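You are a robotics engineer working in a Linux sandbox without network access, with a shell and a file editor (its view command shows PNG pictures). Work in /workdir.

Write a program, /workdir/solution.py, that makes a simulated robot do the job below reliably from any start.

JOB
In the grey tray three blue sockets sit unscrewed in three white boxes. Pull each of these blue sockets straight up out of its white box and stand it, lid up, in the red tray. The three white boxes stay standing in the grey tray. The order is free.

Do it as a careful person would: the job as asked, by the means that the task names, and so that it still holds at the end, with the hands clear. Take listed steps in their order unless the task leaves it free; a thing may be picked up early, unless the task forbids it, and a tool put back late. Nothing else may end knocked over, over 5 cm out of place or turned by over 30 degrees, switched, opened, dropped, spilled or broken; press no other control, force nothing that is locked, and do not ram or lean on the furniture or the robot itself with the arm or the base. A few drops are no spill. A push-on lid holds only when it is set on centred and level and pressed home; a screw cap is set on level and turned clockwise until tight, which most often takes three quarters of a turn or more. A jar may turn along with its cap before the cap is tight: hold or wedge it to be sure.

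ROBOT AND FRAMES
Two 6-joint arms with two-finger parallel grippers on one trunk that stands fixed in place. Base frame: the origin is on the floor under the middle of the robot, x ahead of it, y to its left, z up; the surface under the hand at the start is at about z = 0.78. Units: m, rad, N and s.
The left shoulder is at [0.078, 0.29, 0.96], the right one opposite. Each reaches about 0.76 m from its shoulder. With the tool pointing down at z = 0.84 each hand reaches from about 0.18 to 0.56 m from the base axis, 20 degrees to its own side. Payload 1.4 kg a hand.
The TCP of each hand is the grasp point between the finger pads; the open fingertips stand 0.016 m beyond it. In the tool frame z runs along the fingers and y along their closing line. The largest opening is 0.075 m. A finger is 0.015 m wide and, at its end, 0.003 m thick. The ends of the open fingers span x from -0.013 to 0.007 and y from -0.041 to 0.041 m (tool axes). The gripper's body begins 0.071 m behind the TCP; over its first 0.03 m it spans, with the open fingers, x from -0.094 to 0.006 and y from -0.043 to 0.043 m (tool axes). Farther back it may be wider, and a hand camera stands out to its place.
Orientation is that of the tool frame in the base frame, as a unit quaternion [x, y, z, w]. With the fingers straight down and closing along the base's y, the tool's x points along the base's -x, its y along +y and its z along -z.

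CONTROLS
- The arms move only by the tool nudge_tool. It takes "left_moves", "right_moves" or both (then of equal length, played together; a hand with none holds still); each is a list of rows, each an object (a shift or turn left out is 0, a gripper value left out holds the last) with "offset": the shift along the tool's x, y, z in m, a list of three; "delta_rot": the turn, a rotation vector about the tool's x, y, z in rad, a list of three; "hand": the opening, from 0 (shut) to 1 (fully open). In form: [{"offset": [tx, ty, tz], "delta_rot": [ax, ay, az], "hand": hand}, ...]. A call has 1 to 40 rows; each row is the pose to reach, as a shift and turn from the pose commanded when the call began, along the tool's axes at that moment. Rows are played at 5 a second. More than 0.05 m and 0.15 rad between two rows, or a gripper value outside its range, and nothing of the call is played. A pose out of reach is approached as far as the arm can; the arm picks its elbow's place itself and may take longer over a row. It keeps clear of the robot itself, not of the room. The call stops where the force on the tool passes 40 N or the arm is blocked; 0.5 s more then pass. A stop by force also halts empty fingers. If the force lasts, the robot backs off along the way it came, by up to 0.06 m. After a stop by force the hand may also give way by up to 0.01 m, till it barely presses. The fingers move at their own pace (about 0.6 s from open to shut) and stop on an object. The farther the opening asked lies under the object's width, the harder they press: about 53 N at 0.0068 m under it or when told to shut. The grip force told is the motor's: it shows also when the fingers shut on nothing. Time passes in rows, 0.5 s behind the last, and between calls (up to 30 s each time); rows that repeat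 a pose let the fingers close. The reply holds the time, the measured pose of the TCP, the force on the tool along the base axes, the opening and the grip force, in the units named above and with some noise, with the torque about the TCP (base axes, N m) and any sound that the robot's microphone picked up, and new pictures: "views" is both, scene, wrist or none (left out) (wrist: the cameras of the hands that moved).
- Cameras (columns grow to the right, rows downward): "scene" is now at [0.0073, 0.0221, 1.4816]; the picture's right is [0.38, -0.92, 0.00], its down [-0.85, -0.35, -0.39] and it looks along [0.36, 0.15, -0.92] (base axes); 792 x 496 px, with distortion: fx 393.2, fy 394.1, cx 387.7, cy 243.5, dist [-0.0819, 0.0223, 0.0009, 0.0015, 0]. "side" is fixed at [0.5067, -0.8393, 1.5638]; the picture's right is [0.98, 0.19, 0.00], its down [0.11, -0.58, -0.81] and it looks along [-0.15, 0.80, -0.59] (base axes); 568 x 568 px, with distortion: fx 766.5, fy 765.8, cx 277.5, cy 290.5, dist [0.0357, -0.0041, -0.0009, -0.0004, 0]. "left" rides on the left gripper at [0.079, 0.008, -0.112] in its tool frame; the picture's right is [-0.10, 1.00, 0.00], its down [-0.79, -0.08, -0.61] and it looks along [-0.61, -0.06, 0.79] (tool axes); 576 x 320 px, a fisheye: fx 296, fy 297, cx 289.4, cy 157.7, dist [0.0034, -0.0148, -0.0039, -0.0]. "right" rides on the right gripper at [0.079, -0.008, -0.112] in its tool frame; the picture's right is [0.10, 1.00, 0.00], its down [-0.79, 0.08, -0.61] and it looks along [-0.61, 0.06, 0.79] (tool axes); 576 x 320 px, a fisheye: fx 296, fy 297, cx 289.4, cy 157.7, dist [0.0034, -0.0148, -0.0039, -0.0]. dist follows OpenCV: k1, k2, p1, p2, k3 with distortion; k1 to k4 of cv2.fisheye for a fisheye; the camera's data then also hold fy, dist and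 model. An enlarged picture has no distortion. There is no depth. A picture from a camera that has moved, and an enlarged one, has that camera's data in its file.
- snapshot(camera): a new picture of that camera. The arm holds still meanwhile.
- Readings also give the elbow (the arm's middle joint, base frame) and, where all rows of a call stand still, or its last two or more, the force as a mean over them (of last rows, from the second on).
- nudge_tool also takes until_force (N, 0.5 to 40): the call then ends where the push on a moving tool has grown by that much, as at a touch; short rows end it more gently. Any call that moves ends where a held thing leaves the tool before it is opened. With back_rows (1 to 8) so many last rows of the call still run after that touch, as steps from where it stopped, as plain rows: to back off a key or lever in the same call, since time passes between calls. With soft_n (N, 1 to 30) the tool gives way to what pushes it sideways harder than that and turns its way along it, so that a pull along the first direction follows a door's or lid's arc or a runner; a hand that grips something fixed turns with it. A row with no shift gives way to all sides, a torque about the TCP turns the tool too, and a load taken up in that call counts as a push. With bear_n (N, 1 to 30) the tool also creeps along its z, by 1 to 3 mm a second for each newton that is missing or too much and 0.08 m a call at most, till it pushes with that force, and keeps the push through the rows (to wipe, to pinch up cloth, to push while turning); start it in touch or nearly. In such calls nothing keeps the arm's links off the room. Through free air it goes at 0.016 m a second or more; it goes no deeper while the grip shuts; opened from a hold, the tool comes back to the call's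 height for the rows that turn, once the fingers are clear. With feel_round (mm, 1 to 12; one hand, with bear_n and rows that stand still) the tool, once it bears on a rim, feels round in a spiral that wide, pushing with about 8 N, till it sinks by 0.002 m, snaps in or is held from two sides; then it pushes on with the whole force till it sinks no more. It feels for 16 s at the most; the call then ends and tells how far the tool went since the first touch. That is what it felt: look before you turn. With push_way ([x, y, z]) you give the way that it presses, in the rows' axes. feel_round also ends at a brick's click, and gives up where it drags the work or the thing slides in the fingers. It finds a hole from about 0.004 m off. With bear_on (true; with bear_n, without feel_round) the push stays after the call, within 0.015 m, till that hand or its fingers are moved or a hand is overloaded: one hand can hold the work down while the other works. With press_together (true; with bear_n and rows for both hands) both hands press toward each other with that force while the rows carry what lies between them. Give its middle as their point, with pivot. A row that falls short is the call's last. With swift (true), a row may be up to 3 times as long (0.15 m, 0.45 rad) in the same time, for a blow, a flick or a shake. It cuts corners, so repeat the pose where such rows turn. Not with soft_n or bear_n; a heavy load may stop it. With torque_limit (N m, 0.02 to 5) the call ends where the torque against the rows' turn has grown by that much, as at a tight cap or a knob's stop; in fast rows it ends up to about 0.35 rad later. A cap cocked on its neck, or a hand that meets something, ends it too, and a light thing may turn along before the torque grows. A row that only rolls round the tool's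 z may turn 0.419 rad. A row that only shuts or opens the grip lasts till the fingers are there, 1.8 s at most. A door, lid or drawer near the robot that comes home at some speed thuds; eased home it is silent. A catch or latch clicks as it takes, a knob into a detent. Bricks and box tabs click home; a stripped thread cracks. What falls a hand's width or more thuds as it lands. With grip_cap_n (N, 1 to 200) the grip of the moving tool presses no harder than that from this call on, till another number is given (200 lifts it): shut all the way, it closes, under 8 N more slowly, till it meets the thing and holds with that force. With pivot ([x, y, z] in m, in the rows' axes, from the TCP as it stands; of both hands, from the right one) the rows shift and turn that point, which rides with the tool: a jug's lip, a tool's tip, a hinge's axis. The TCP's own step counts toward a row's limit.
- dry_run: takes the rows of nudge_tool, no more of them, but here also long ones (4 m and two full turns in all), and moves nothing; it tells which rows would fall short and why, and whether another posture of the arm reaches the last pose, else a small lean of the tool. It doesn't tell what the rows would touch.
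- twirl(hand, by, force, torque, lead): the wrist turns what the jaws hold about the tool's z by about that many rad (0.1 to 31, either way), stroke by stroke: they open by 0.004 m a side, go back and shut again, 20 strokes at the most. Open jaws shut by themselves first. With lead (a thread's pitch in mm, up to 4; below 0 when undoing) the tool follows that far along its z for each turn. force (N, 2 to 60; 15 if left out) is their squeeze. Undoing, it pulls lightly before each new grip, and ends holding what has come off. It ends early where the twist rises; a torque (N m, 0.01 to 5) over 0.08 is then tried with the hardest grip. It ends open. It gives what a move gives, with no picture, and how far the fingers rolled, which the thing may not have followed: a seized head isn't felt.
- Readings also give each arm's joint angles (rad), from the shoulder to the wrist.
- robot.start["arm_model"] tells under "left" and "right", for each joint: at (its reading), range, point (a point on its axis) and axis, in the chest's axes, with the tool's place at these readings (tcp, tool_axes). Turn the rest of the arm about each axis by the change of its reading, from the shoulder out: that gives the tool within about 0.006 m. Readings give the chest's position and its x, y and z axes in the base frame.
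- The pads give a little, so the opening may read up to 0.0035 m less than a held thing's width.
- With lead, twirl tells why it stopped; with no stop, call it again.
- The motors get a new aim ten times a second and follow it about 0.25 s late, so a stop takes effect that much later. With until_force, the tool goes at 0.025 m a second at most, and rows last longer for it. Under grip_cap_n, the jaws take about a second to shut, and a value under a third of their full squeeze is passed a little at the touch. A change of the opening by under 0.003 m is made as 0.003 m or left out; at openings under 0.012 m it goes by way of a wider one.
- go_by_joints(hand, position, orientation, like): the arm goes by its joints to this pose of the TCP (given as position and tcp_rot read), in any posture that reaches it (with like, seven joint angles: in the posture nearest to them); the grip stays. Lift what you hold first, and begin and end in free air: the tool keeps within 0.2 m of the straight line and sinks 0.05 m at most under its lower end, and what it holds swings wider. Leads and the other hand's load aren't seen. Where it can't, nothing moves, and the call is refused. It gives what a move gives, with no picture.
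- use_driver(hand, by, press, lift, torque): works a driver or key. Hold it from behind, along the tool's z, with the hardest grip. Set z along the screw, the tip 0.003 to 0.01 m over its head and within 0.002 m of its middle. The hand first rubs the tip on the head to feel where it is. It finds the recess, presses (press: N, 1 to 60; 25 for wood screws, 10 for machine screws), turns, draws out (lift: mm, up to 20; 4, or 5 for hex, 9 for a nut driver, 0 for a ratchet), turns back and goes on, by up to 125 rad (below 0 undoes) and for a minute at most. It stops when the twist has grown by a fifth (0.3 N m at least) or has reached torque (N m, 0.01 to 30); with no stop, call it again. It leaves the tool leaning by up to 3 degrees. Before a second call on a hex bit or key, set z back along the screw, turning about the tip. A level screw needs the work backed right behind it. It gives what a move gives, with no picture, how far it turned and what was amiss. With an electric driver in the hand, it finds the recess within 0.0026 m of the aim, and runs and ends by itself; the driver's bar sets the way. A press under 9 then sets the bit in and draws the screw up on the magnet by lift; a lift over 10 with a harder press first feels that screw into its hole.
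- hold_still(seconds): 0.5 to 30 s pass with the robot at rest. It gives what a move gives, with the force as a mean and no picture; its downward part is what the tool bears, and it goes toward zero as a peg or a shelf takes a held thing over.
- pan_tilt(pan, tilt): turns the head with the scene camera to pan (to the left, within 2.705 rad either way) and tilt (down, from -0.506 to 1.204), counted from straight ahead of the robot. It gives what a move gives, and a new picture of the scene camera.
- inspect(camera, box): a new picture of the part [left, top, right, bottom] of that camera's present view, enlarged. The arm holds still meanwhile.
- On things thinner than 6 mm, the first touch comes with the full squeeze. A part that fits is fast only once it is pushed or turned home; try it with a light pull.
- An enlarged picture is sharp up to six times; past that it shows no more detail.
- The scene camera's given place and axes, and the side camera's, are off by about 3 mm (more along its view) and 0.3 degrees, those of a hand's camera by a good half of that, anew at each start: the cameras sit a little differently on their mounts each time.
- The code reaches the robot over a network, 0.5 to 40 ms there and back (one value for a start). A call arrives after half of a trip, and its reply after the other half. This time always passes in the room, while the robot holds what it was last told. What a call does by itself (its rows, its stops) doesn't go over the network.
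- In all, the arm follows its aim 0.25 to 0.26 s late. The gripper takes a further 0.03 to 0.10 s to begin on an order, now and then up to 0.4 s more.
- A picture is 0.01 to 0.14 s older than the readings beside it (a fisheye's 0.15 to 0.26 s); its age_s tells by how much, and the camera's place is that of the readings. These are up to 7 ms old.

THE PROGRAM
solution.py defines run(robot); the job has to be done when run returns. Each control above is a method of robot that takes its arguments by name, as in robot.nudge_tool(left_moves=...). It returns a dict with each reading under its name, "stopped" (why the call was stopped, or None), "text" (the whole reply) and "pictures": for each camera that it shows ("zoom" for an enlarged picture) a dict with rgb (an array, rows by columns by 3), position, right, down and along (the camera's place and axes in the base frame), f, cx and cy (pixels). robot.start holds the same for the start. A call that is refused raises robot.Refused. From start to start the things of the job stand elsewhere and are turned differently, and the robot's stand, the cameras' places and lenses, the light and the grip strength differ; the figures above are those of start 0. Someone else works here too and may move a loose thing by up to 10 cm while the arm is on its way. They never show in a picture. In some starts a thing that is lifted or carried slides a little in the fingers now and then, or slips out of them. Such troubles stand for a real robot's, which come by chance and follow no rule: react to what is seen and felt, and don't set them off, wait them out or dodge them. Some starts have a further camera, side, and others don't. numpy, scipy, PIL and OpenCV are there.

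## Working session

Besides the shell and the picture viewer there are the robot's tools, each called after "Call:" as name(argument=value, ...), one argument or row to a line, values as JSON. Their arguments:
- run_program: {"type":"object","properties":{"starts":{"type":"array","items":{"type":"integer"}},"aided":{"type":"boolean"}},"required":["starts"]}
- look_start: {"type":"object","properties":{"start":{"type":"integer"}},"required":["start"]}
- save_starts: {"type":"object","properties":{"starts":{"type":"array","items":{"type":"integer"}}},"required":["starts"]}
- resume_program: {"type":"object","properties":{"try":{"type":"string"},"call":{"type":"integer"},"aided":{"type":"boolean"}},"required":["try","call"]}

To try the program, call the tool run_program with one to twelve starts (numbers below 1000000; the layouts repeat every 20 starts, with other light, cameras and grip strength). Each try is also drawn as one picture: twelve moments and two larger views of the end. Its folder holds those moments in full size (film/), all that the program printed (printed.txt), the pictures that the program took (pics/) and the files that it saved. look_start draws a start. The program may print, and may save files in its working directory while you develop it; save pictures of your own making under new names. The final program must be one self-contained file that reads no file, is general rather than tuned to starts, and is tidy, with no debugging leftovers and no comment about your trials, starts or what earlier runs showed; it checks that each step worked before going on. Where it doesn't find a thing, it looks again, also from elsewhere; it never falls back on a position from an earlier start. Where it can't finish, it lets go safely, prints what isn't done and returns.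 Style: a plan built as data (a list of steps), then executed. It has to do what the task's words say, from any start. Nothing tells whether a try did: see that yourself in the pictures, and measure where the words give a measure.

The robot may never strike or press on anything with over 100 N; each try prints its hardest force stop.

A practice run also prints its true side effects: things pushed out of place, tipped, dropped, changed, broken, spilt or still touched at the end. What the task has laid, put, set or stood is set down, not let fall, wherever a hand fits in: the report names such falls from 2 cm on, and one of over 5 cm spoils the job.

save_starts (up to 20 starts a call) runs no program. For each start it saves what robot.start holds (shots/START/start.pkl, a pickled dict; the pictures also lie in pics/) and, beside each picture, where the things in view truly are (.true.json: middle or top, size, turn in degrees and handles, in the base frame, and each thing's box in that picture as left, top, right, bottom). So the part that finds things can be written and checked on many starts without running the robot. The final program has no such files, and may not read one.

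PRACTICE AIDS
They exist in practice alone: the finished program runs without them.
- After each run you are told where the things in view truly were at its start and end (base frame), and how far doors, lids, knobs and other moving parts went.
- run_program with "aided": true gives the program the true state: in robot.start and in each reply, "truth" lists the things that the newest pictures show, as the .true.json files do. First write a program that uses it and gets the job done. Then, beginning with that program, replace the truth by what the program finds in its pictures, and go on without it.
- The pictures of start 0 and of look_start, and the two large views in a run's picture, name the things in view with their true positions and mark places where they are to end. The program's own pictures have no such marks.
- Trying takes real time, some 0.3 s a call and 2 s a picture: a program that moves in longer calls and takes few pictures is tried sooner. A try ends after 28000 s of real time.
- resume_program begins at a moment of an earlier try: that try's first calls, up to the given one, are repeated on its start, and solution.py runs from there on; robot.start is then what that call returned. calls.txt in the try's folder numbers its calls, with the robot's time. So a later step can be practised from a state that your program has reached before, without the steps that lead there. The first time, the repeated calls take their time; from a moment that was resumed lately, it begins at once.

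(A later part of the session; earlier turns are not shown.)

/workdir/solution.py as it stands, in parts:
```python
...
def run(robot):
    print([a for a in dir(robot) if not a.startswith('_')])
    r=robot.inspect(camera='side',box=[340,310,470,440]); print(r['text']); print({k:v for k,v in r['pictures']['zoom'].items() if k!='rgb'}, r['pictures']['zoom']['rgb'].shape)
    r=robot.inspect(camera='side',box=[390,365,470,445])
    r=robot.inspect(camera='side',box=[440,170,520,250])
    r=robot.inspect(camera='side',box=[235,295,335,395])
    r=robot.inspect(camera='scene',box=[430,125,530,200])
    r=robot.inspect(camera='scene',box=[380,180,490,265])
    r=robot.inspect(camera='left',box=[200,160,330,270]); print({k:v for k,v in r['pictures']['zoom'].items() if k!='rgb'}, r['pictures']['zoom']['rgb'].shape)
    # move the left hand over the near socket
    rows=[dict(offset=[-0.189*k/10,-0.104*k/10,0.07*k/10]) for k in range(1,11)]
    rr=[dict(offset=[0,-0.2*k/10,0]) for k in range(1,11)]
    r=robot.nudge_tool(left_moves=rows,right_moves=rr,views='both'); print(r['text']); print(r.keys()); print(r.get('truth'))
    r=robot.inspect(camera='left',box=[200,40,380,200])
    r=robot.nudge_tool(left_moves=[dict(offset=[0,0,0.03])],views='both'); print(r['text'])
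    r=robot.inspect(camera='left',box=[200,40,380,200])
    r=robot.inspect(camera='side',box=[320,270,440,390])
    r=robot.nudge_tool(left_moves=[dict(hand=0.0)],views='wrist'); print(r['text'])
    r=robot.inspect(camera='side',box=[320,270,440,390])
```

Call:
run_program(
  starts=[0],
  aided=true,
)

```text
start 0: the program ran to its end; ended at 5 s after 14 calls; force stops 0; side effects: none; picture: runs/002_start0/film.png
truly, at the start (base frame, m): lidded socket middle [0.489, 0.044, 0.819], turned -90.0 degrees; red reject tray top [0.345, 0.067, 0.783], turned 93.0 degrees; lidded socket middle [0.566, -0.037, 0.819], turned -90.0 degrees; lidded socket middle [0.566, 0.117, 0.819], turned -90.0 degrees; red reject tray middle [0.345, 0.067, 0.795], turned 93.0 degrees; socket lid middle [0.487, 0.044, 0.836], turned to -0.0 degrees (shut 0.0, open 115.0); socket box middle [0.488, 0.04, 0.804], turned -90.0 degrees; socket lid middle [0.564, 0.117, 0.836], turned to -0.0 degrees (shut 0.0, open 115.0); socket box middle [0.565, 0.115, 0.804], turned -90.0 degrees; grey parts tray middle [0.53, 0.04, 0.787], turned -90.0 degrees; socket lid middle [0.564, -0.037, 0.836], turned to -0.0 degrees (shut 0.0, open 115.0); socket box middle [0.565, -0.035, 0.804], turned -90.0 degrees; cross-head screwdriver middle [0.62, 0.384, 0.792], turned -96.0 degrees
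truly, at the end (base frame, m): lidded socket middle [0.489, 0.044, 0.819], turned -90.0 degrees; red reject tray top [0.345, 0.067, 0.783], turned 93.0 degrees; lidded socket middle [0.566, -0.037, 0.819], turned -90.0 degrees; lidded socket middle [0.566, 0.117, 0.819], turned -90.0 degrees; socket lid middle [0.487, 0.044, 0.836], turned to -0.0 degrees (shut 0.0, open 115.0); socket box middle [0.488, 0.04, 0.804], turned -90.0 degrees; socket lid middle [0.564, 0.117, 0.836], turned to -0.0 degrees (shut 0.0, open 115.0); grey parts tray middle [0.53, 0.04, 0.787], turned -90.0 degrees; red reject tray middle [0.345, 0.067, 0.795], turned 93.0 degrees; socket box middle [0.565, 0.115, 0.804], turned -90.0 degrees; socket lid middle [0.564, -0.037, 0.836], turned to -0.0 degrees (shut 0.0, open 115.0); socket box middle [0.565, -0.035, 0.804], turned -90.0 degrees; cross-head screwdriver middle [0.62, 0.384, 0.792], turned -96.0 degrees; gasket carton right flap middle [0.765, 0.251, 0.855], turned to 0.0 degrees (shut -90.0, open 0.0); gasket carton front flap middle [0.728, 0.323, 0.858], turned to 8.0 degrees (shut -90.0, open 8.0); parts scale tare button middle [0.589, -0.37, 0.799], slid to -0.0 (shut 0.0, open 0.002)
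truly, parts that move: socket lid turns from 0 (shut) to 115 (open) degrees: -0 at the start, -0 to -0 on the way, -0 at the end; socket lid turns from 0 (shut) to 115 (open) degrees: -0 at the start, -0 to -0 on the way, -0 at the end; socket lid turns from 0 (shut) to 115 (open) degrees: -0 at the start, -0 to -0 on the way, -0 at the end; gasket carton right flap turns from -90 (shut) to 0 (open) degrees: 0 at the start, 0 to 0 on the way, 0 at the end; gasket carton front flap turns from -90 (shut) to 8 (open) degrees: 8 at the start, 8 to 8 on the way, 8 at the end; parts scale tare button slides from 0 (shut) to 2 (open) mm: -0 at the start, -0 to -0 on the way, -0 at the end
iver', 'centre': [0.62, 0.384, 0.792], 'size': [0.023, 0.027, 0.24], 'yaw': -96.0, 'tilt': 90, 'foot_top_z': [0.78, 0.803], 'handles': [[0.612, 0.308, 0.792]]}, {'name': 'gasket carton right flap', 'centre': [0.765, 0.251, 0.855], 'handles': [[0.765, 0.251, 0.869]], 'moves': 'turns', 'axis': [0.99, -0.14, 0.0], 'pivot': [0.765, 0.251, 0.832], 'now': 0.0, 'shut_open': [-90.0, 0.0]}, {'name': 'gasket carton front flap', 'centre': [0.728, 0.323, 0.858], 'handles': [[0.726, 0.323, 0.872]], 'moves': 'turns', 'axis': [-0.14, -0.99, 0.0], 'pivot': [0.731, 0.323, 0.835], 'now': 8.0, 'shut_open': [-90.0, 8.0]}, {'name': 'parts scale tare button', 'centre': [0.589, -0.37, 0.799], 'handles': [[0.589, -0.37, 0.801]], 'moves': 'slides', 'axis': [0.0, 0.0, -1.0], 'now': -0.0, 'shut_open': [0.0, 0.002]}]
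time: 3.7
left_position: [0.4497, 0.0671, 0.873]
left_tcp_rot: [0.003, 1.0, 0.004, -0.003]
left_wrist_force: [12.0, -5.5, 0.5]
left_wrist_torque: [0.04, 0.04, -0.01]
left_opening: 0.075
left_grip_force: 0.1
left_joint angles: [0.496, 1.002, 0.0, 0.766, 1.382, 1.576, 0.49]
left_elbow: [0.2731, 0.1851, 1.1021]
right_position: [0.2668, -0.246, 0.9662]
right_tcp_rot: [0.0, 1.0, -0.004, 0.001]
right_wrist_force: [3.4, 2.1, 1.5]
right_wrist_torque: [-0.09, -0.03, -0.01]
right_opening: 0.075
right_grip_force: 0.0
right_joint angles: [0.218, -0.058, 0.0, 1.936, 1.264, 1.58, 0.216]
right_elbow: [0.0651, -0.299, 1.224]
left joints allow a turn about the tool's z of: [2.618, -1.571]
chest position: [0.0001, 0.0001, 0.96]
chest axes: [[1.0, 0.0, 0.0], [0.0, 1.0, 0.0], [0.0, 0.0, 1.0]]
head pan, tilt: [0.393, 1.176]
time: 5.1
left_position: [0.4516, 0.0661, 0.8779]
left_tcp_rot: [0.002, 1.0, 0.001, 0.004]
left_wrist_force: [5.5, -2.2, 0.3]
left_mean force: [2.85, -1.2, -0.4]
left_wrist_torque: [0.03, -0.02, 0.0]
left_opening: 0.0
left_grip_force: 37.9
left_joint angles: [0.496, 0.993, 0.0, 0.761, 1.382, 1.576, 0.49]
left_elbow: [0.2721, 0.185, 1.104]
right_position: [0.2667, -0.2461, 0.9661]
right_tcp_rot: [0.0, 1.0, -0.004, 0.001]
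right_wrist_force: [2.8, 1.9, 1.3]
right_mean force: [2.64, 1.45, 1.04]
right_wrist_torque: [-0.05, -0.03, -0.02]
right_opening: 0.075
right_grip_force: 0.0
right_joint angles: [0.218, -0.058, 0.0, 1.936, 1.264, 1.58, 0.216]
right_elbow: [0.0651, -0.299, 1.224]
left joints allow a turn about the tool's z of: [2.618, -1.571]
chest position: [0.0001, 0.0001, 0.96]
chest axes: [[1.0, 0.0, 0.0], [0.0, 1.0, 0.0], [0.0, 0.0, 1.0]]
head pan, tilt: [0.393, 1.176]
```

```bash
cd /workdir; ls runs/002_start0 runs/002_start0/pics; cut -c1-400 runs/002_start0/printed.txt | head -70; cat runs/002_start0/calls.txt | cut -c1-300
```

```text
runs/002_start0:
calls.txt
film
film.png
pics
printed.txt
solution.py

runs/002_start0/pics:
000_left.json
000_left.png
000_right.json
000_right.png
000_scene.json
000_scene.png
000_side.json
000_side.png
001_zoom.json
001_zoom.png
002_zoom.json
002_zoom.png
003_zoom.json
003_zoom.png
004_zoom.json
004_zoom.png
005_zoom.json
005_zoom.png
006_zoom.json
006_zoom.png
007_zoom.json
007_zoom.png
008_left.json
008_left.png
008_right.json
008_right.png
008_scene.json
008_scene.png
009_zoom.json
009_zoom.png
010_left.json
010_left.png
010_scene.json
010_scene.png
011_zoom.json
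011_zoom.png
012_zoom.json
012_zoom.png
013_left.json
013_left.png
014_zoom.json
014_zoom.png
['Refused', 'start']
4.37 times; it has an f, cx and cy of its own
{'position': array([ 0.5067, -0.8393,  1.5638]), 'right': array([0.9822, 0.1879, 0.    ]), 'down': array([ 0.1101, -0.5752, -0.8106]), 'along': array([-0.1523,  0.7961, -0.5856]), 'f': 3351.3, 'cx': -272.7, 'cy': -85.6, 'age_s': 0.096} (568, 568, 3)
{'position': array([0.2202, 0.1553, 1.0782]), 'right': array([0.1018, 0.9948, 0.0036]), 'down': array([ 0.7822, -0.0822,  0.6177]), 'along': array([ 0.6147, -0.0601, -0.7864]), 'f': 1217.4, 'cx': 399.0, 'cy': 33.3, 'age_s': 0.177} (576, 576, 3)
time: 2.7
left_position: [0.4641, 0.06, 0.9097]
left_tcp_rot: [0.002, 0.999, -0.016, 0.036]
left_wrist_force: [-7.9, 4.4, -3.7]
left_wrist_torque: [-0.22, -0.46, -0.03]
left_opening: 0.075
left_grip_force: 0.1
left_joint angles: [0.494, 1.004, 0.0, 0.604, 1.456, 1.576, 0.49]
left_elbow: [0.274, 0.1849, 1.102]
left hand out of reach, approached as far as the arm can: row 9 (row 9: joint 4 at its end (1 is at the shoulder); short by 0.024 m and 0.0 rad)
right_position: [0.2668, -0.246, 0.9662]
right_tcp_rot: [0.0, 1.0, -0.004, 0.001]
right_wrist_force: [2.8, 1.4, 1.6]
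right_wrist_torque: [-0.05, 0.01, -0.04]
right_opening: 0.075
right_grip_force: 0.1
right_joint angles: [0.218, -0.058, 0.0, 1.936, 1.264, 1.58, 0.216]
right_elbow: [0.0651, -0.299, 1.224]
left joints allow a turn about the tool's z of: [0.175, -1.571]
right joints allow a turn about the tool's z of: [1.92, -2.443]
chest position: [0.0001, 0.0001, 0.96]
chest axes: [[1.0, 0.0, 0.0], [0.0, 1.0, 0.0], [0.0, 0.0, 1.0]]
head pan, tilt: [0.393, 1.176]
dict_keys(['stopped', 'text', 'time', 'left_position', 'left_tcp_rot', 'left_wrist_force', 'left_wrist_torque', 'left_opening', 'left_grip_force', 'left_joint angles', 'left_elbow', 'left hand out of reach, approached as far as the arm can', 'right_position', 'right_tcp_rot', 'right_wrist_force', 'right_wrist_torque', 'right_opening', 'right_grip_force', 'right_joint angles', 'right_elbow', "left 
[{'name': 'lidded socket', 'centre': [0.489, 0.044, 0.819], 'size': [0.05, 0.052, 0.037], 'yaw': -90.0, 'tilt': 0, 'foot_top_z': [0.801, 0.838]}, {'name': 'red reject tray', 'top': [0.345, 0.067, 0.783], 'size': [0.148, 0.098], 'yaw': 93.0}, {'name': 'lidded socket', 'centre': [0.566, -0.037, 0.819], 'size': [0.05, 0.052, 0.037], 'yaw': -90.0, 'tilt': 0, 'foot_top_z': [0.801, 0.838]}, {'name': 'li
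time: 3.7
left_position: [0.4497, 0.0671, 0.873]
left_tcp_rot: [0.003, 1.0, 0.004, -0.003]
left_wrist_force: [12.0, -5.5, 0.5]
left_wrist_torque: [0.04, 0.04, -0.01]
left_opening: 0.075
left_grip_force: 0.1
left_joint angles: [0.496, 1.002, 0.0, 0.766, 1.382, 1.576, 0.49]
left_elbow: [0.2731, 0.1851, 1.1021]
right_position: [0.2668, -0.246, 0.9662]
right_tcp_rot: [0.0, 1.0, -0.004, 0.001]
right_wrist_force: [3.4, 2.1, 1.5]
right_wrist_torque: [-0.09, -0.03, -0.01]
right_opening: 0.075
right_grip_force: 0.0
right_joint angles: [0.218, -0.058, 0.0, 1.936, 1.264, 1.58, 0.216]
right_elbow: [0.0651, -0.299, 1.224]
left joints allow a turn about the tool's z of: [2.618, -1.571]
chest position: [0.0001, 0.0001, 0.96]
chest axes: [[1.0, 0.0, 0.0], [0.0, 1.0, 0.0], [0.0, 0.0, 1.0]]
head pan, tilt: [0.393, 1.176]
time: 5.1
left_position: [0.4516, 0.0661, 0.8779]
left_tcp_rot: [0.002, 1.0, 0.001, 0.004]
left_wrist_force: [5.5, -2.2, 0.3]
left_mean force: [2.85, -1.2, -0.4]
left_wrist_torque: [0.03, -0.02, 0.0]
left_opening: 0.0
left_grip_force: 37.9
left_joint angles: [0.496, 0.993, 0.0, 0.761, 1.382, 1.576, 0.49]
left_elbow: [0.2721, 0.185, 1.104]
right_position: [0.2667, -0.2461, 0.9661]
right_tcp_rot: [0.0, 1.0, -0.004, 0.001]
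right_wrist_force: [2.8, 1.9, 1.3]
right_mean force: [2.64, 1.45, 1.04]
right_wrist_torque: [-0.05, -0.03, -0.02]
right_opening: 0.075
right_grip_force: 0.0
right_joint angles: [0.218, -0.058, 0.0, 1.936, 1.264, 1.58, 0.216]
right_elbow: [0.0651, -0.299, 1.224]
left joints allow a turn about the tool's z of: [2.618, -1.571]
1 0.1 s inspect
2 0.1 s inspect
3 0.2 s inspect
4 0.2 s inspect
5 0.2 s inspect
6 0.3 s inspect
7 0.3 s inspect
8 2.7 s nudge_tool
9 2.7 s inspect
10 3.7 s nudge_tool
11 3.7 s inspect
12 3.8 s inspect
13 5.1 s nudge_tool
14 5.2 s inspect
```

```bash
cd /workdir; cat > m.py <<'E'
import sys,cv2,numpy as np
# usage: m.py out cols cellw files...
out,cols,w=sys.argv[1],int(sys.argv[2]),int(sys.argv[3])
ims=[]
for f in sys.argv[4:]:
    im=cv2.imread(f); im=cv2.resize(im,(w,int(im.shape[0]*w/im.shape[1])),interpolation=cv2.INTER_AREA if w<im.shape[1] else cv2.INTER_CUBIC)
    p=f.split('/'); cv2.putText(im,(p[1] if len(p)>2 else '')+' '+p[-1][:-4],(4,14),0,0.45,(0,255,255),1); ims.append(im)
rows=[]
for i in range(0,len(ims),cols):
    r=ims[i:i+cols]; h=max(a.shape[0] for a in r)
    r=[np.pad(a,((0,h-a.shape[0]),(0,0),(0,0))) for a in r]+[np.zeros((h,w,3),np.uint8)]*(cols-len(r))
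    rows.append(np.hstack(r))
cv2.imwrite(out,np.vstack(rows))
E
P=runs/002_start0/pics; python3 m.py pics/a.png 3 560 $P/00[1-7]_zoom.png $P/009_zoom.png $P/011_zoom.png; python3 m.py pics/b.png 2 700 $P/008_left.png $P/010_left.png $P/013_left.png $P/010_scene.png $P/012_zoom.png $P/014_zoom.png
```

```text
(no output)
```

View /workdir/pics/a.png

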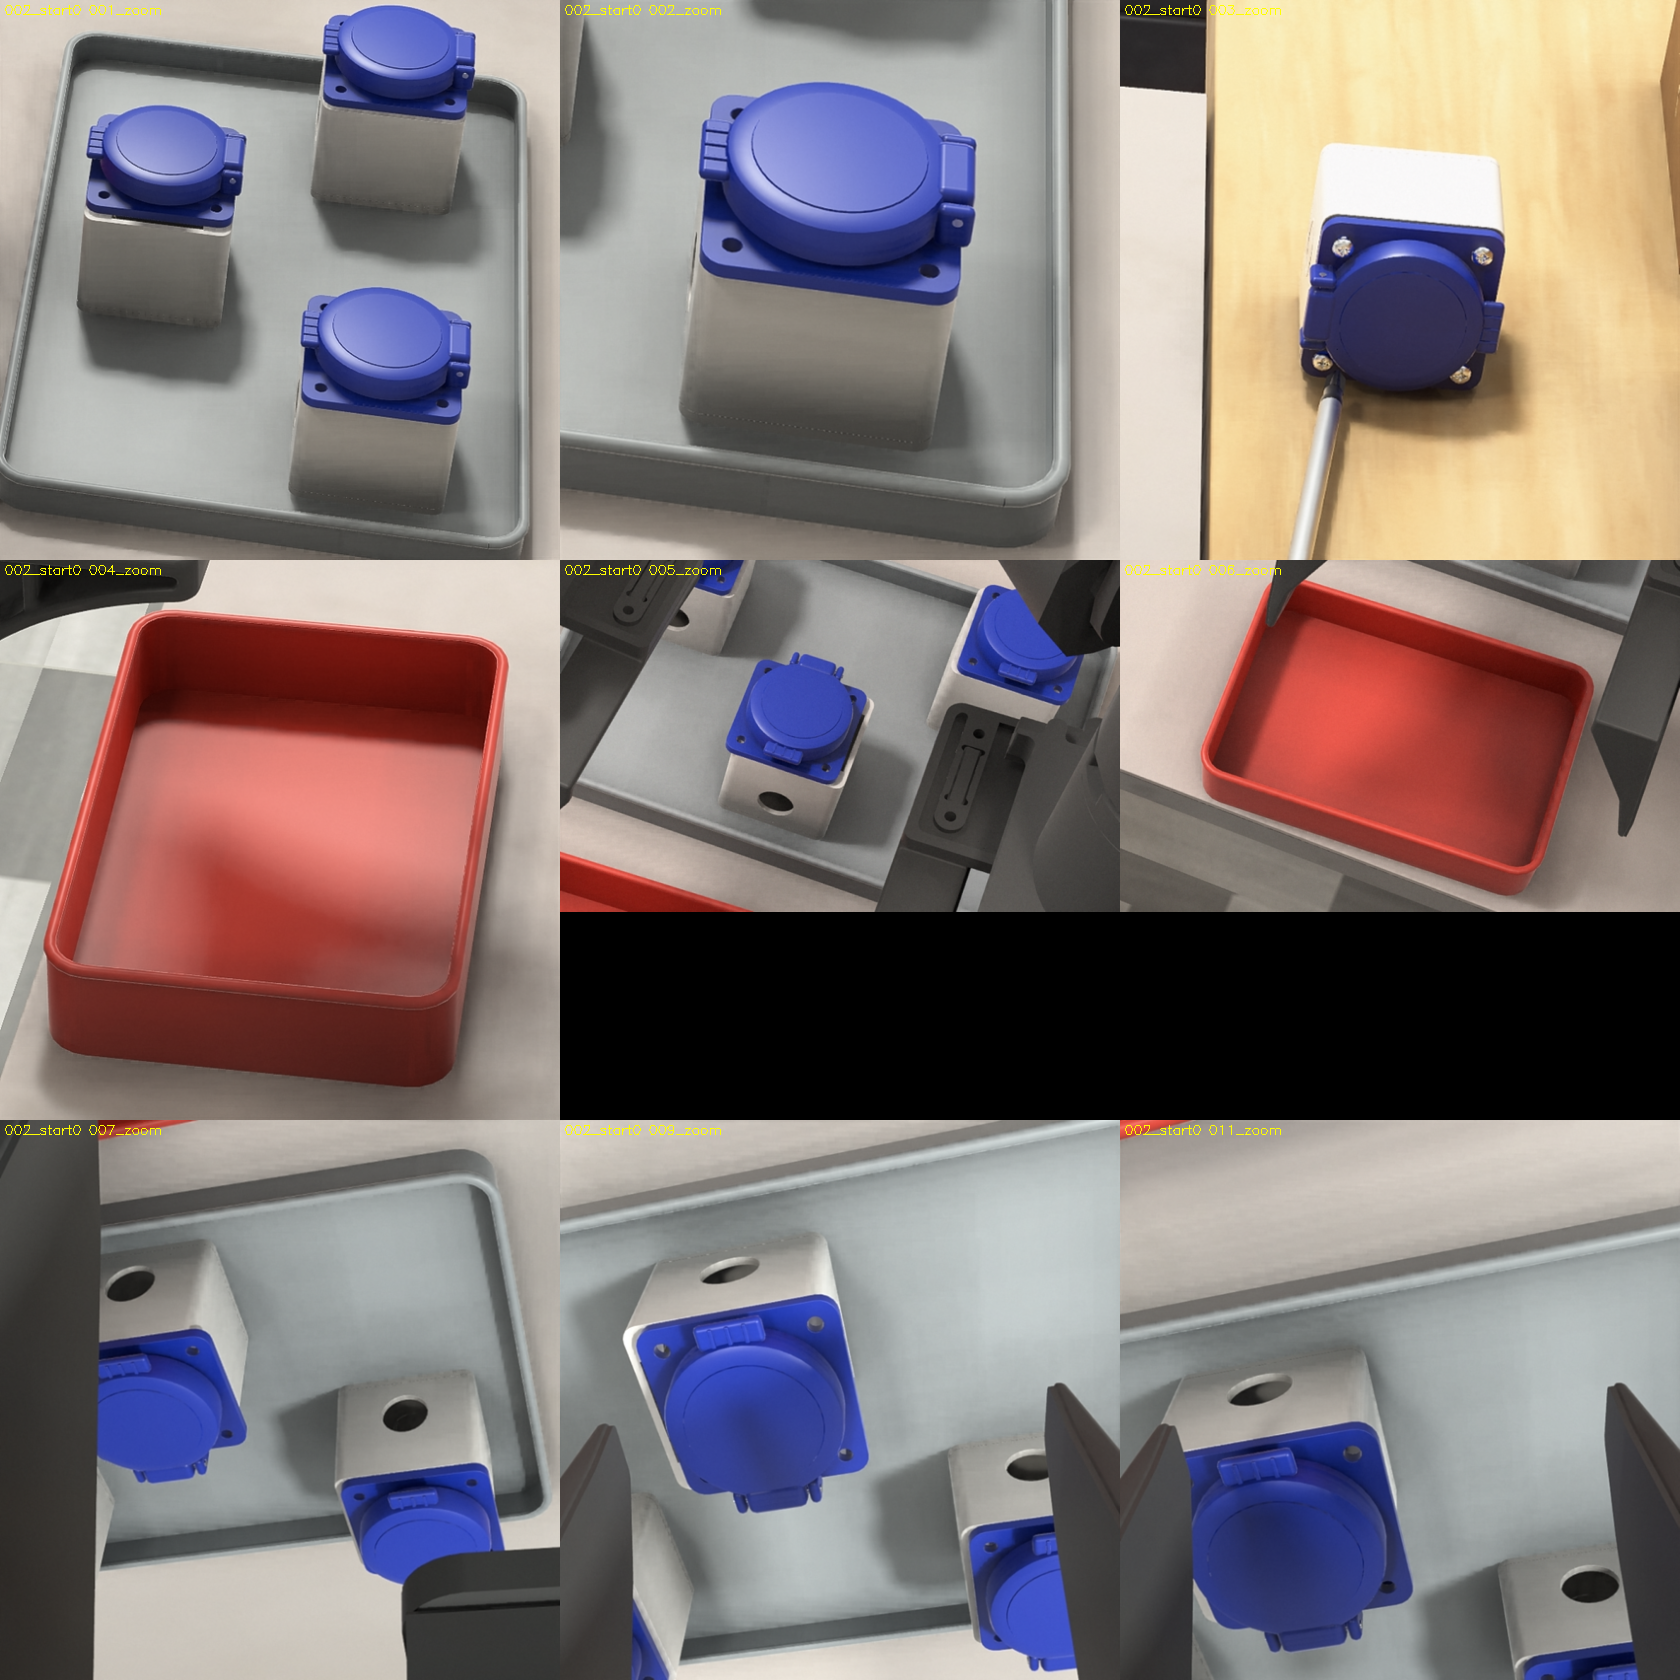

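View /workdir/pics/b.png

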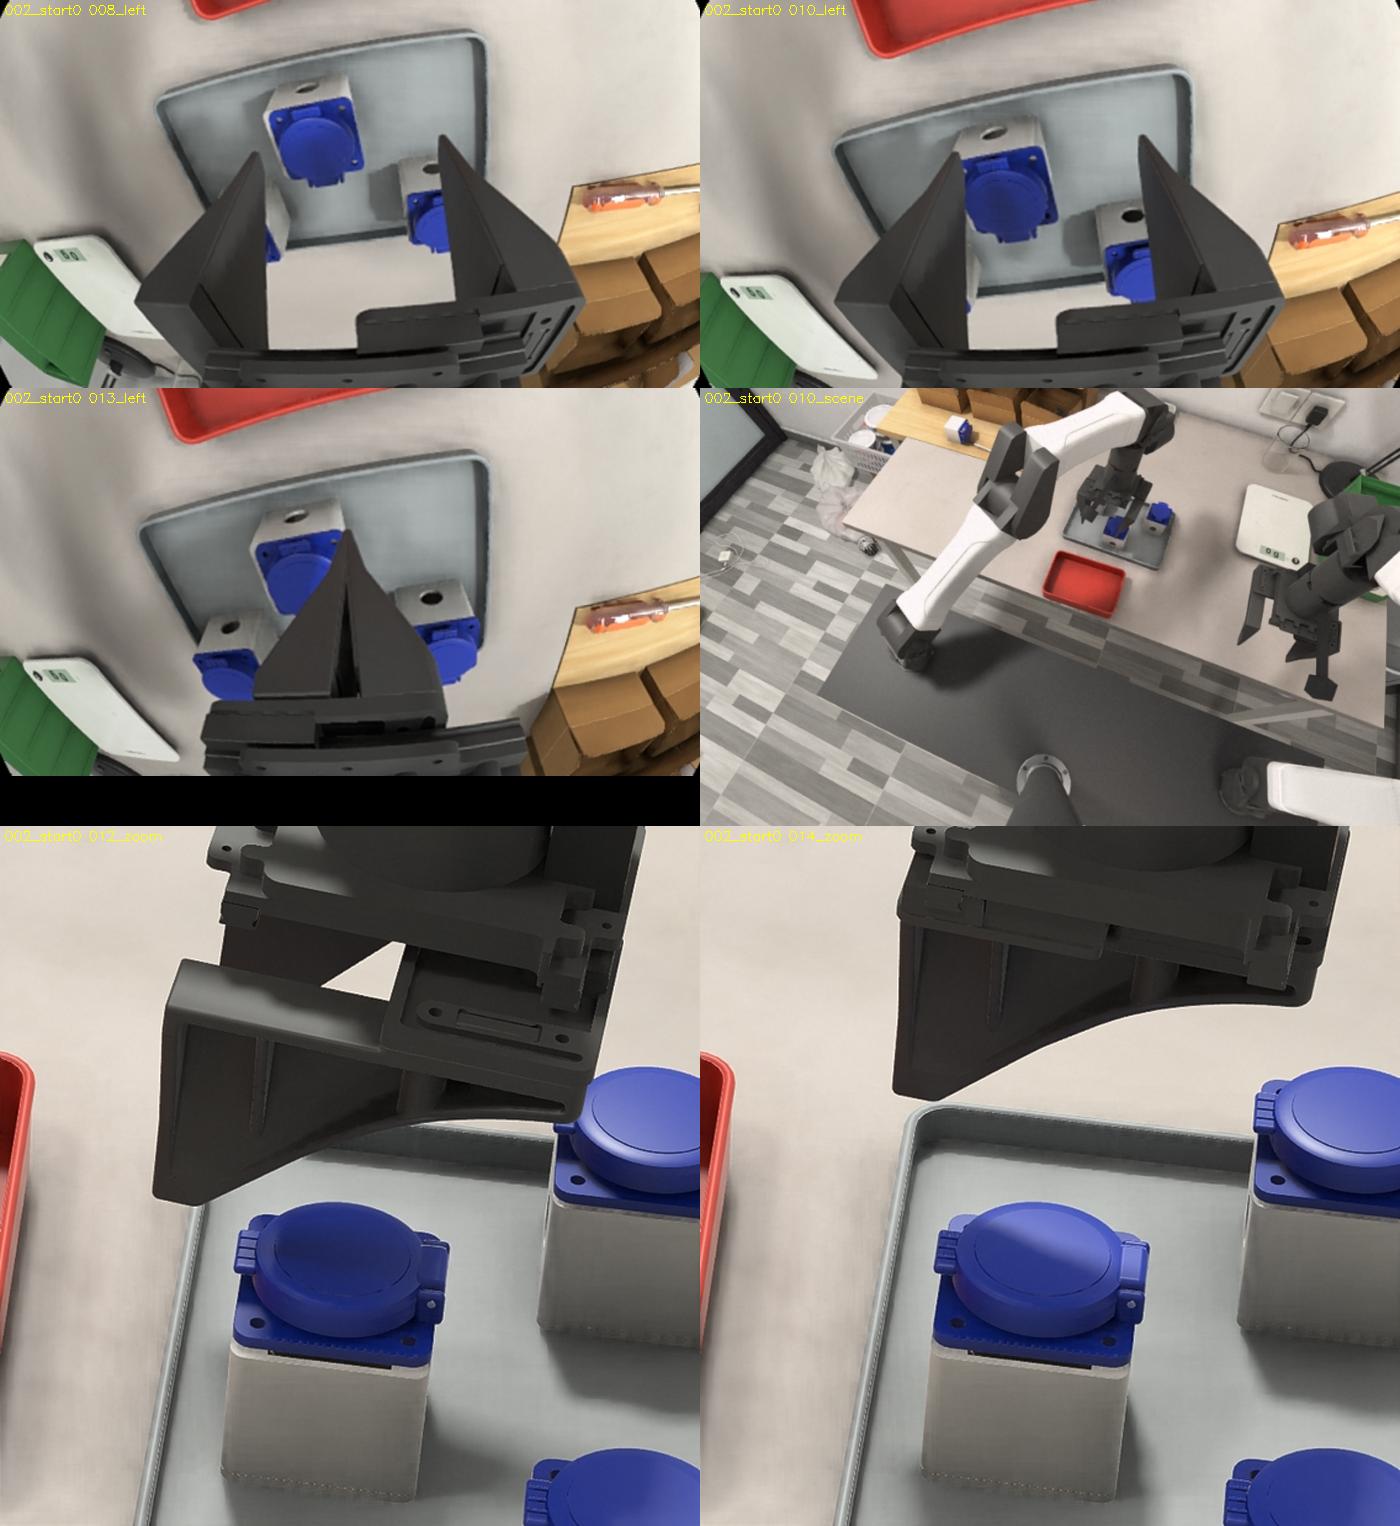

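```bash
cd /workdir; cat > kin.py <<'E'
import numpy as np,pickle
from scipy.spatial.transform import Rotation as Rot
from scipy.optimize import least_squares
class Arm:
    def __init__(s,start,side):
        m=start['arm_model'][side]; s.m=m
        s.at=np.array(m['at']); s.rng=np.array(m['range']); s.pt=np.array(m['point'])+start['chest position']; s.ax=np.array(m['axis'])
        s.tcp=np.array(m['tcp'])+start['chest position']; s.R=np.array(m['tool_axes']).T
        s.idx=[0,1,3,4,5,6]
    def fk(s,q):
        p=s.tcp.copy(); R=s.R.copy()
        for i in s.idx[::-1]:
            Q=Rot.from_rotvec(s.ax[i]/np.linalg.norm(s.ax[i])*(q[i]-s.at[i])).as_matrix()
            p=s.pt[i]+Q@(p-s.pt[i]); R=Q@R
        return p,R
    def ik(s,p,R,q0=None):
        def full(x):
            q=np.zeros(7); q[s.idx]=x; return q
        def res(x):
            a,B=s.fk(full(x)); return np.r_[a-p,0.2*Rot.from_matrix(B@R.T).as_rotvec()]
        r=least_squares(res,(s.at if q0 is None else q0)[s.idx],bounds=(s.rng[s.idx,0],s.rng[s.idx,1]))
        return full(r.x),np.linalg.norm(r.fun)
def tool(yaw,tilt):
    return Rot.from_euler('z',yaw).as_matrix()@Rot.from_euler('y',-tilt).as_matrix()@np.diag([-1.,1,-1])
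if __name__=='__main__':
    d=pickle.load(open('shots/0/start.pkl','rb'))
    A=Arm(d,'left')
    print(A.fk(np.array([0.494, 1.004, 0.0, 0.604, 1.456, 1.576, 0.49])))
    print(A.fk(np.array([0.496, 0.993, 0.0, 0.761, 1.382, 1.576, 0.49])))
    for p in [(0.439,-0.006),(0.489,0.044),(0.539,-0.006),(0.516,0.013),(0.566,0.013),(0.616,0.013),(0.616,0.067),(0.616,0.167),(0.3,0.0),(0.4,-0.1),(0.29,0.1)]:
        for yaw in (0,-15,-30):
            out=[]
            for z in (0.84,0.90):
                for t in range(0,70,2):
                    q,e=A.ik(np.array([*p,z]),tool(np.radians(yaw),np.radians(t)))
                    if e<1e-4 and q[3]>0.55: break
                out.append((t,q.round(2).tolist()))
            print(p,yaw,out)
E
python3 kin.py
```

```text
(array([0.46420228, 0.05994765, 0.90995022]), array([[-0.99751783,  0.00490905,  0.07075941],
       [ 0.00261337,  0.99948355, -0.03222746],
       [-0.07088697, -0.03198398, -0.99700719]]))
(array([0.45122807, 0.06589968, 0.87797656]), array([[-0.99999147,  0.00595436,  0.00743749],
       [ 0.00595074,  0.99998773,  0.0018583 ],
       [-0.00743315,  0.00187775, -1.00000504]]))
(0.439, -0.006) 0 [(2, [0.63, 1.18, 0.0, 0.55, 1.38, 1.59, 0.63]), (8, [0.65, 1.04, 0.0, 0.56, 1.42, 1.66, 0.65])]
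(0.439, -0.006) -15 [(4, [0.65, 1.14, 0.0, 0.62, 1.32, 1.6, 0.39]), (10, [0.67, 0.98, 0.0, 0.68, 1.32, 1.64, 0.4])]
(0.439, -0.006) -30 [(4, [0.67, 1.16, 0.0, 0.58, 1.33, 1.58, 0.15]), (10, [0.68, 0.98, 0.0, 0.68, 1.31, 1.6, 0.15])]
(0.489, 0.044) 0 [(8, [0.52, 1.11, 0.0, 0.68, 1.23, 1.64, 0.51]), (12, [0.53, 1.03, 0.0, 0.59, 1.34, 1.68, 0.52])]
(0.489, 0.044) -15 [(8, [0.53, 1.12, 0.0, 0.66, 1.23, 1.61, 0.26]), (12, [0.53, 1.02, 0.0, 0.61, 1.31, 1.63, 0.27])]
(0.489, 0.044) -30 [(8, [0.54, 1.12, 0.0, 0.65, 1.23, 1.57, 0.01]), (12, [0.54, 1.02, 0.0, 0.61, 1.3, 1.57, 0.01])]
(0.539, -0.006) 0 [(26, [0.6, 1.15, 0.0, 0.62, 0.99, 1.82, 0.55]), (30, [0.61, 1.07, 0.0, 0.56, 1.07, 1.86, 0.55])]
(0.539, -0.006) -15 [(24, [0.58, 1.16, 0.0, 0.61, 0.98, 1.7, 0.3]), (28, [0.59, 1.05, 0.0, 0.59, 1.03, 1.72, 0.29])]
(0.539, -0.006) -30 [(24, [0.57, 1.13, 0.0, 0.66, 0.93, 1.59, 0.04]), (28, [0.57, 1.02, 0.0, 0.66, 0.98, 1.59, 0.04])]
(0.516, 0.013) 0 [(18, [0.57, 1.13, 0.0, 0.63, 1.11, 1.74, 0.55]), (24, [0.59, 0.99, 0.0, 0.69, 1.11, 1.8, 0.55])]
(0.516, 0.013) -15 [(18, [0.57, 1.1, 0.0, 0.7, 1.04, 1.66, 0.29]), (22, [0.57, 1.0, 0.0, 0.66, 1.11, 1.69, 0.29])]
(0.516, 0.013) -30 [(16, [0.56, 1.17, 0.0, 0.55, 1.14, 1.58, 0.04]), (22, [0.56, 0.98, 0.0, 0.7, 1.08, 1.59, 0.04])]
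(0.566, 0.013) 0 [(30, [0.56, 1.12, 0.0, 0.69, 0.87, 1.84, 0.49]), (34, [0.57, 1.03, 0.0, 0.66, 0.94, 1.88, 0.49])]
(0.566, 0.013) -15 [(28, [0.53, 1.12, 0.0, 0.69, 0.85, 1.7, 0.24]), (32, [0.54, 1.01, 0.0, 0.69, 0.9, 1.72, 0.24])]
(0.566, 0.013) -30 [(26, [0.52, 1.18, 0.0, 0.57, 0.94, 1.57, -0.01]), (30, [0.52, 1.07, 0.0, 0.58, 0.98, 1.57, -0.01])]
(0.616, 0.013) 0 [(40, [0.54, 1.2, 0.0, 0.61, 0.71, 1.91, 0.43]), (44, [0.55, 1.09, 0.0, 0.61, 0.74, 1.94, 0.41])]
(0.616, 0.013) -15 [(38, [0.5, 1.17, 0.0, 0.67, 0.66, 1.72, 0.19]), (42, [0.51, 1.05, 0.0, 0.69, 0.68, 1.73, 0.18])]
(0.616, 0.013) -30 [(38, [0.47, 1.15, 0.0, 0.71, 0.62, 1.54, -0.04]), (40, [0.47, 1.1, 0.0, 0.59, 0.76, 1.54, -0.04])]
(0.616, 0.067) 0 [(34, [0.44, 1.14, 0.0, 0.68, 0.77, 1.81, 0.37]), (38, [0.45, 1.04, 0.0, 0.68, 0.81, 1.84, 0.36])]
(0.616, 0.067) -15 [(32, [0.41, 1.15, 0.0, 0.66, 0.78, 1.65, 0.13]), (36, [0.41, 1.04, 0.0, 0.67, 0.81, 1.66, 0.12])]
(0.616, 0.067) -30 [(32, [0.39, 1.15, 0.0, 0.66, 0.78, 1.5, -0.12]), (36, [0.38, 1.04, 0.0, 0.67, 0.81, 1.49, -0.11])]
(0.616, 0.167) 0 [(24, [0.25, 1.18, 0.0, 0.56, 0.99, 1.67, 0.23]), (28, [0.25, 1.07, 0.0, 0.55, 1.04, 1.69, 0.22])]
(0.616, 0.167) -15 [(24, [0.23, 1.16, 0.0, 0.6, 0.96, 1.56, -0.03]), (28, [0.23, 1.05, 0.0, 0.6, 1.01, 1.56, -0.03])]
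(0.616, 0.167) -30 [(26, [0.22, 1.11, 0.0, 0.71, 0.89, 1.44, -0.28]), (30, [0.21, 1.0, 0.0, 0.7, 0.94, 1.42, -0.27])]
(0.3, 0.0) 0 [(0, [0.81, 0.64, 0.0, 1.54, 0.96, 1.57, 0.81]), (0, [0.81, 0.58, 0.0, 1.4, 1.17, 1.57, 0.81])]
(0.3, 0.0) -15 [(0, [0.83, 0.67, 0.0, 1.49, 0.98, 1.57, 0.57]), (0, [0.83, 0.61, 0.0, 1.35, 1.19, 1.57, 0.57])]
(0.3, 0.0) -30 [(0, [0.86, 0.69, 0.0, 1.46, 0.99, 1.57, 0.34]), (0, [0.86, 0.63, 0.0, 1.31, 1.2, 1.57, 0.34])]
(0.4, -0.1) 0 [(16, [0.87, 1.12, 0.0, 0.66, 1.18, 1.78, 0.85]), (22, [0.9, 1.02, 0.0, 0.61, 1.26, 1.87, 0.86])]
(0.4, -0.1) -15 [(14, [0.86, 1.14, 0.0, 0.61, 1.19, 1.71, 0.59]), (20, [0.88, 1.0, 0.0, 0.65, 1.2, 1.77, 0.59])]
(0.4, -0.1) -30 [(14, [0.87, 1.13, 0.0, 0.64, 1.14, 1.65, 0.33]), (18, [0.87, 1.03, 0.0, 0.59, 1.22, 1.68, 0.33])]
(0.29, 0.1) 0 [(0, [0.63, 0.39, 0.0, 1.94, 0.82, 1.57, 0.63]), (0, [0.63, 0.3, 0.0, 1.8, 1.04, 1.57, 0.63])]
(0.29, 0.1) -15 [(0, [0.66, 0.41, 0.0, 1.91, 0.82, 1.57, 0.4]), (0, [0.66, 0.32, 0.0, 1.78, 1.05, 1.57, 0.4])]
(0.29, 0.1) -30 [(0, [0.69, 0.42, 0.0, 1.9, 0.83, 1.57, 0.17]), (0, [0.69, 0.33, 0.0, 1.76, 1.05, 1.57, 0.17])]
```

```bash
cd /workdir; cat > explib.py <<'E'
import numpy as np, pickle
from scipy.spatial.transform import Rotation as Rot
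LOG=[]
def tool(yaw,tilt):
    return Rot.from_euler('z',np.radians(yaw)).as_matrix()@Rot.from_euler('y',-np.radians(tilt)).as_matrix()@np.diag([-1.,1,-1])
class H:
    def __init__(s,robot,side):
        s.robot,s.side=robot,side; s.r=robot.start
        s.p,s.R=s.read()
    def read(s):
        return np.array(s.r[s.side+'_position']),Rot.from_quat(s.r[s.side+'_tcp_rot']).as_matrix()
    def rep(s,tag):
        p,R=s.read()
        print(tag,'t',s.r['time'],'err mm',((p-s.p)*1000).round(1),'deg',np.degrees(Rot.from_matrix(R@s.R.T).as_rotvec()).round(2),'F',s.r[s.side+'_wrist_force'],'open',s.r[s.side+'_opening'],s.r[s.side+'_grip_force'],s.r['stopped'],[k+str(v) for k,v in s.r.items() if 'reach' in k or 'sound' in k or 'heard' in k])
    def move(s,p,R=None,step=0.03,wait=0,hand=None,tag='move',**kw):
        p=np.array(p,float); R=s.R if R is None else R
        d=s.R.T@(p-s.p); w=Rot.from_matrix(s.R.T@R).as_rotvec()
        n=max(1,int(np.ceil(max(np.linalg.norm(d)/step,np.linalg.norm(w)/0.12))))
        rows=[dict(offset=(d*min(k,n)/n).tolist(),delta_rot=(w*min(k,n)/n).tolist()) for k in range(1,n+1+wait)]
        if hand is not None:
            for r in rows: r['hand']=hand
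        s.r=s.robot.nudge_tool(**{s.side+'_moves':rows},**kw); s.p,s.R=p,R; s.rep(tag); return s.r
    def hold(s,t):
        s.r=s.robot.hold_still(seconds=t); s.rep('hold')
    def shot(s,tag,camera=None,box=None):
        camera=camera or s.side
        r=s.robot.inspect(camera=camera,box=[int(v) for v in box]) if box is not None else s.robot.snapshot(camera=camera)
        pic=r['pictures']['zoom' if box is not None else camera]
        LOG.append(dict(tag=tag,camera=camera,side=s.side,box=box,pic=pic,truth=r.get('truth'),state={k:v for k,v in s.r.items() if k not in('pictures','text')},cmd=(s.p,s.R)))
        return pic
def project(c,P):
    P=np.atleast_2d(P)-c['position']; x,y,z=P@c['right'],P@c['down'],P@c['along']
    m=c.get('model'); fy=c.get('fy',c['f'])
    if m=='fisheye':
        r=np.hypot(x,y); t=np.arctan2(r,z); k=c['dist']; td=t*(1+k[0]*t**2+k[1]*t**4+k[2]*t**6+k[3]*t**8)
        a,b=x/r*td,y/r*td
    else:
        a,b=x/z,y/z
        if m=='radial':
            k1,k2,p1,p2,k3=c['dist']; r2=a*a+b*b; g=1+k1*r2+k2*r2**2+k3*r2**3
            a,b=a*g+2*p1*a*b+p2*(r2+2*a*a),b*g+p1*(r2+2*b*b)+2*p2*a*b
    return np.c_[c['f']*a+c['cx'],fy*b+c['cy']]
def boxat(c,P,half):
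    h,w=c['rgb'].shape[:2]
    u,v=project(c,P)[0]; u=np.clip(u,half,w-half); v=np.clip(v,half,h-half); return [u-half,v-half,u+half,v+half]
def save():
    pickle.dump(LOG,open('log.pkl','wb'))
E
cat > exp.py <<'E'
def run(robot):
    L,Rr=H(robot,'left'),H(robot,'right')
    side=robot.start['pictures']['side']
    Rr.move([0.25,-0.3,0.98])
    S=np.array([0.489,0.044,0.83])
    for k,(yaw,tilt,off) in enumerate([(0,25,(-0.02,0,0.07)),(0,25,(0,0,0.04)),(0,40,(0,0,0.04)),(-35,30,(0,0,0.04)),(30,30,(0,0,0.04)),(0,12,(0,0,0.04)),(0,50,(-0.04,0,0.05))]):
        L.move(S+off,tool(yaw,tilt))
        for t in (0.5,0.5,1): L.hold(t)
        c=L.shot(f'full{k}')
        L.shot(f'z{k}',box=boxat(c,S,85))
        L.shot(f's{k}',camera='side',box=boxat(side,S+[0,0,0.02],50))
    L.move(S+[0,0,0.06],tool(0,30),wait=5)
    for d in [(0.003,0,0),(0.003,0,0),(-0.003,0,0),(0,0.002,0),(0,0.002,0),(0,-0.002,0),(0,0,-0.002),(0,0,-0.002),(0,0,0.002),(0,0,-0.02)]:
        print(d); L.move(L.p+d); L.hold(0.5); L.hold(1)
        L.shot('step',box=boxat(L.shot('stepfull'),S,85))
    L.move(S+[-0.2,0.2,0.1],tool(0,0),wait=5)
    for o in (1,0.6,0.3,0):
        L.move(L.p,hand=o,wait=3); c=L.shot(f'open{o}'); L.shot(f'fing{o}',box=[180,70,400,190])
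    save()
E
cat explib.py exp.py > solution.py
```

```text
(no output)
```

Call:
run_program(
  starts=[0],
  aided=true,
)

```text
start 0: the program ran to its end; ended at 85 s after 114 calls; force stops 0; side effects: none; picture: runs/003_start0/film.png
truly, at the start (base frame, m): lidded socket middle [0.489, 0.044, 0.819], turned -90.0 degrees; red reject tray top [0.345, 0.067, 0.783], turned 93.0 degrees; lidded socket middle [0.566, -0.037, 0.819], turned -90.0 degrees; lidded socket middle [0.566, 0.117, 0.819], turned -90.0 degrees; red reject tray middle [0.345, 0.067, 0.795], turned 93.0 degrees; socket lid middle [0.487, 0.044, 0.836], turned to -0.0 degrees (shut 0.0, open 115.0); socket box middle [0.488, 0.04, 0.804], turned -90.0 degrees; socket lid middle [0.564, 0.117, 0.836], turned to -0.0 degrees (shut 0.0, open 115.0); socket box middle [0.565, 0.115, 0.804], turned -90.0 degrees; grey parts tray middle [0.53, 0.04, 0.787], turned -90.0 degrees; socket lid middle [0.564, -0.037, 0.836], turned to -0.0 degrees (shut 0.0, open 115.0); socket box middle [0.565, -0.035, 0.804], turned -90.0 degrees; cross-head screwdriver middle [0.62, 0.384, 0.792], turned -96.0 degrees
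truly, at the end (base frame, m): lidded socket middle [0.489, 0.044, 0.819], turned -90.0 degrees; red reject tray top [0.345, 0.067, 0.783], turned 93.0 degrees; lidded socket middle [0.566, -0.037, 0.819], turned -90.0 degrees; lidded socket middle [0.566, 0.117, 0.819], turned -90.0 degrees; red reject tray middle [0.345, 0.067, 0.795], turned 93.0 degrees; socket lid middle [0.487, 0.044, 0.836], turned to -0.0 degrees (shut 0.0, open 115.0); socket box middle [0.488, 0.04, 0.804], turned -90.0 degrees; socket lid middle [0.564, 0.117, 0.836], turned to -0.0 degrees (shut 0.0, open 115.0); socket box middle [0.565, 0.115, 0.804], turned -90.0 degrees; grey parts tray middle [0.53, 0.04, 0.787], turned -90.0 degrees; cross-head screwdriver middle [0.62, 0.384, 0.792], turned -96.0 degrees; parts scale tare button middle [0.589, -0.37, 0.799], slid to -0.0 (shut 0.0, open 0.002); socket lid middle [0.564, -0.037, 0.836], turned to -0.0 degrees (shut 0.0, open 115.0); socket box middle [0.565, -0.035, 0.804], turned -90.0 degrees; gasket carton front flap middle [0.728, 0.323, 0.858], turned to 8.0 degrees (shut -90.0, open 8.0)
truly, parts that move: socket lid turns from 0 (shut) to 115 (open) degrees: -0 at the start, -0 to -0 on the way, -0 at the end; socket lid turns from 0 (shut) to 115 (open) degrees: -0 at the start, -0 to -0 on the way, -0 at the end; socket lid turns from 0 (shut) to 115 (open) degrees: -0 at the start, -0 to -0 on the way, -0 at the end; parts scale tare button slides from 0 (shut) to 2 (open) mm: -0 at the start, -0 to -0 on the way, -0 at the end; gasket carton right flap turns from -90 (shut) to 0 (open) degrees: 0 at the start, 0 to 0 on the way, 0 at the end; gasket carton front flap turns from -90 (shut) to 8 (open) degrees: 8 at the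 start, 8 to 8 on the way, 8 at the end
g [ 0.11 -0.27  0.03] F [2.4, -1.6, 1.6] open 0.075 0.0 None []
(0, 0.002, 0)
move t 56.0 err mm [ 0.3 -1.8 -0.9] deg [ 0.3  -0.13  0.2 ] F [3.5, -2.0, -0.4] open 0.075 0.2 None []
hold t 57.1 err mm [ 0.3 -1.  -1.4] deg [ 0.41 -0.13  0.23] F [2.3, -3.5, 1.5] open 0.075 0.0 None []
hold t 58.6 err mm [ 0.2 -0.9 -1.4] deg [ 0.41 -0.13  0.23] F [2.5, -2.6, 1.0] open 0.075 0.0 None []
(0, -0.002, 0)
move t 59.4 err mm [-0.1  0.6 -1.5] deg [ 0.41 -0.13  0.23] F [0.6, -0.7, -0.9] open 0.075 0.1 None []
hold t 60.4 err mm [ 0.   0.6 -1.5] deg [ 0.41 -0.13  0.23] F [-0.2, -0.8, 0.1] open 0.075 0.0 None []
hold t 62.0 err mm [ 0.   0.6 -1.5] deg [ 0.41 -0.13  0.23] F [0.3, 0.7, -0.2] open 0.075 0.2 None []
(0, 0, -0.002)
move t 62.8 err mm [-0.1  0.3  0.5] deg [ 0.41 -0.13  0.23] F [0.9, -0.7, 0.7] open 0.075 0.0 None []
hold t 63.8 err mm [-0.2  0.3  0.5] deg [ 0.41 -0.13  0.23] F [0.9, -0.2, 0.7] open 0.075 0.1 None []
hold t 65.3 err mm [-0.2  0.3  0.5] deg [ 0.41 -0.13  0.23] F [0.5, -0.3, 0.1] open 0.075 0.1 None []
(0, 0, -0.002)
move t 66.1 err mm [ 1.2 -0.2  3. ] deg [ 0.19 -0.38  0.17] F [2.2, -1.8, 1.0] open 0.075 0.1 None []
hold t 67.2 err mm [ 1.1 -0.2  2.9] deg [ 0.19 -0.38  0.17] F [1.8, -1.3, 0.1] open 0.075 0.1 None []
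hold t 68.7 err mm [ 1.1 -0.2  2.8] deg [ 0.19 -0.38  0.17] F [1.7, -1.8, 1.7] open 0.075 0.0 None []
(0, 0, 0.002)
move t 69.5 err mm [ 1.  -0.2  1. ] deg [ 0.19 -0.38  0.17] F [2.3, -2.5, 1.3] open 0.075 0.1 None []
hold t 70.5 err mm [ 1.  -0.2  0.9] deg [ 0.19 -0.38  0.17] F [2.5, -2.2, 0.4] open 0.075 0.1 None []
hold t 72.1 err mm [ 0.9 -0.1  0.8] deg [ 0.19 -0.38  0.17] F [1.6, -1.1, 1.2] open 0.075 0.0 None []
(0, 0, -0.02)
move t 72.9 err mm [ 2.1 -2.   7.5] deg [-0.28 -0.96  0.16] F [3.2, -2.7, 2.2] open 0.075 0.0 None []
hold t 73.9 err mm [ 2.  -1.3  7. ] deg [-0.17 -0.85  0.19] F [0.1, -0.4, 1.0] open 0.075 0.1 None []
hold t 75.4 err mm [ 1.9 -1.2  6.8] deg [-0.17 -0.85  0.19] F [0.4, -1.1, 2.3] open 0.075 0.1 None []
move t 79.0 err mm [ 2.5 -0.5 -2.1] deg [ 0.46 -0.11  0.34] F [3.4, -0.8, 0.3] open 0.075 0.0 None []
move t 80.4 err mm [ 2.5 -0.5 -2.1] deg [ 0.46 -0.11  0.34] F [3.7, -1.8, 0.8] open 0.075 0.0 None []
move t 82.0 err mm [ 1.7 -0.6 -2. ] deg [ 0.23  0.11 -0.11] F [3.0, -1.2, -0.1] open 0.045 0.2 None []
move t 83.6 err mm [ 1.8 -0.7 -2. ] deg [ 0.23  0.11 -0.11] F [2.4, -1.1, 0.4] open 0.023 0.1 None []
move t 85.2 err mm [ 1.5 -0.6 -2. ] deg [ 0.34  0.11 -0.11] F [2.4, -0.2, 1.1] open 0.0 40.8 None []
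```

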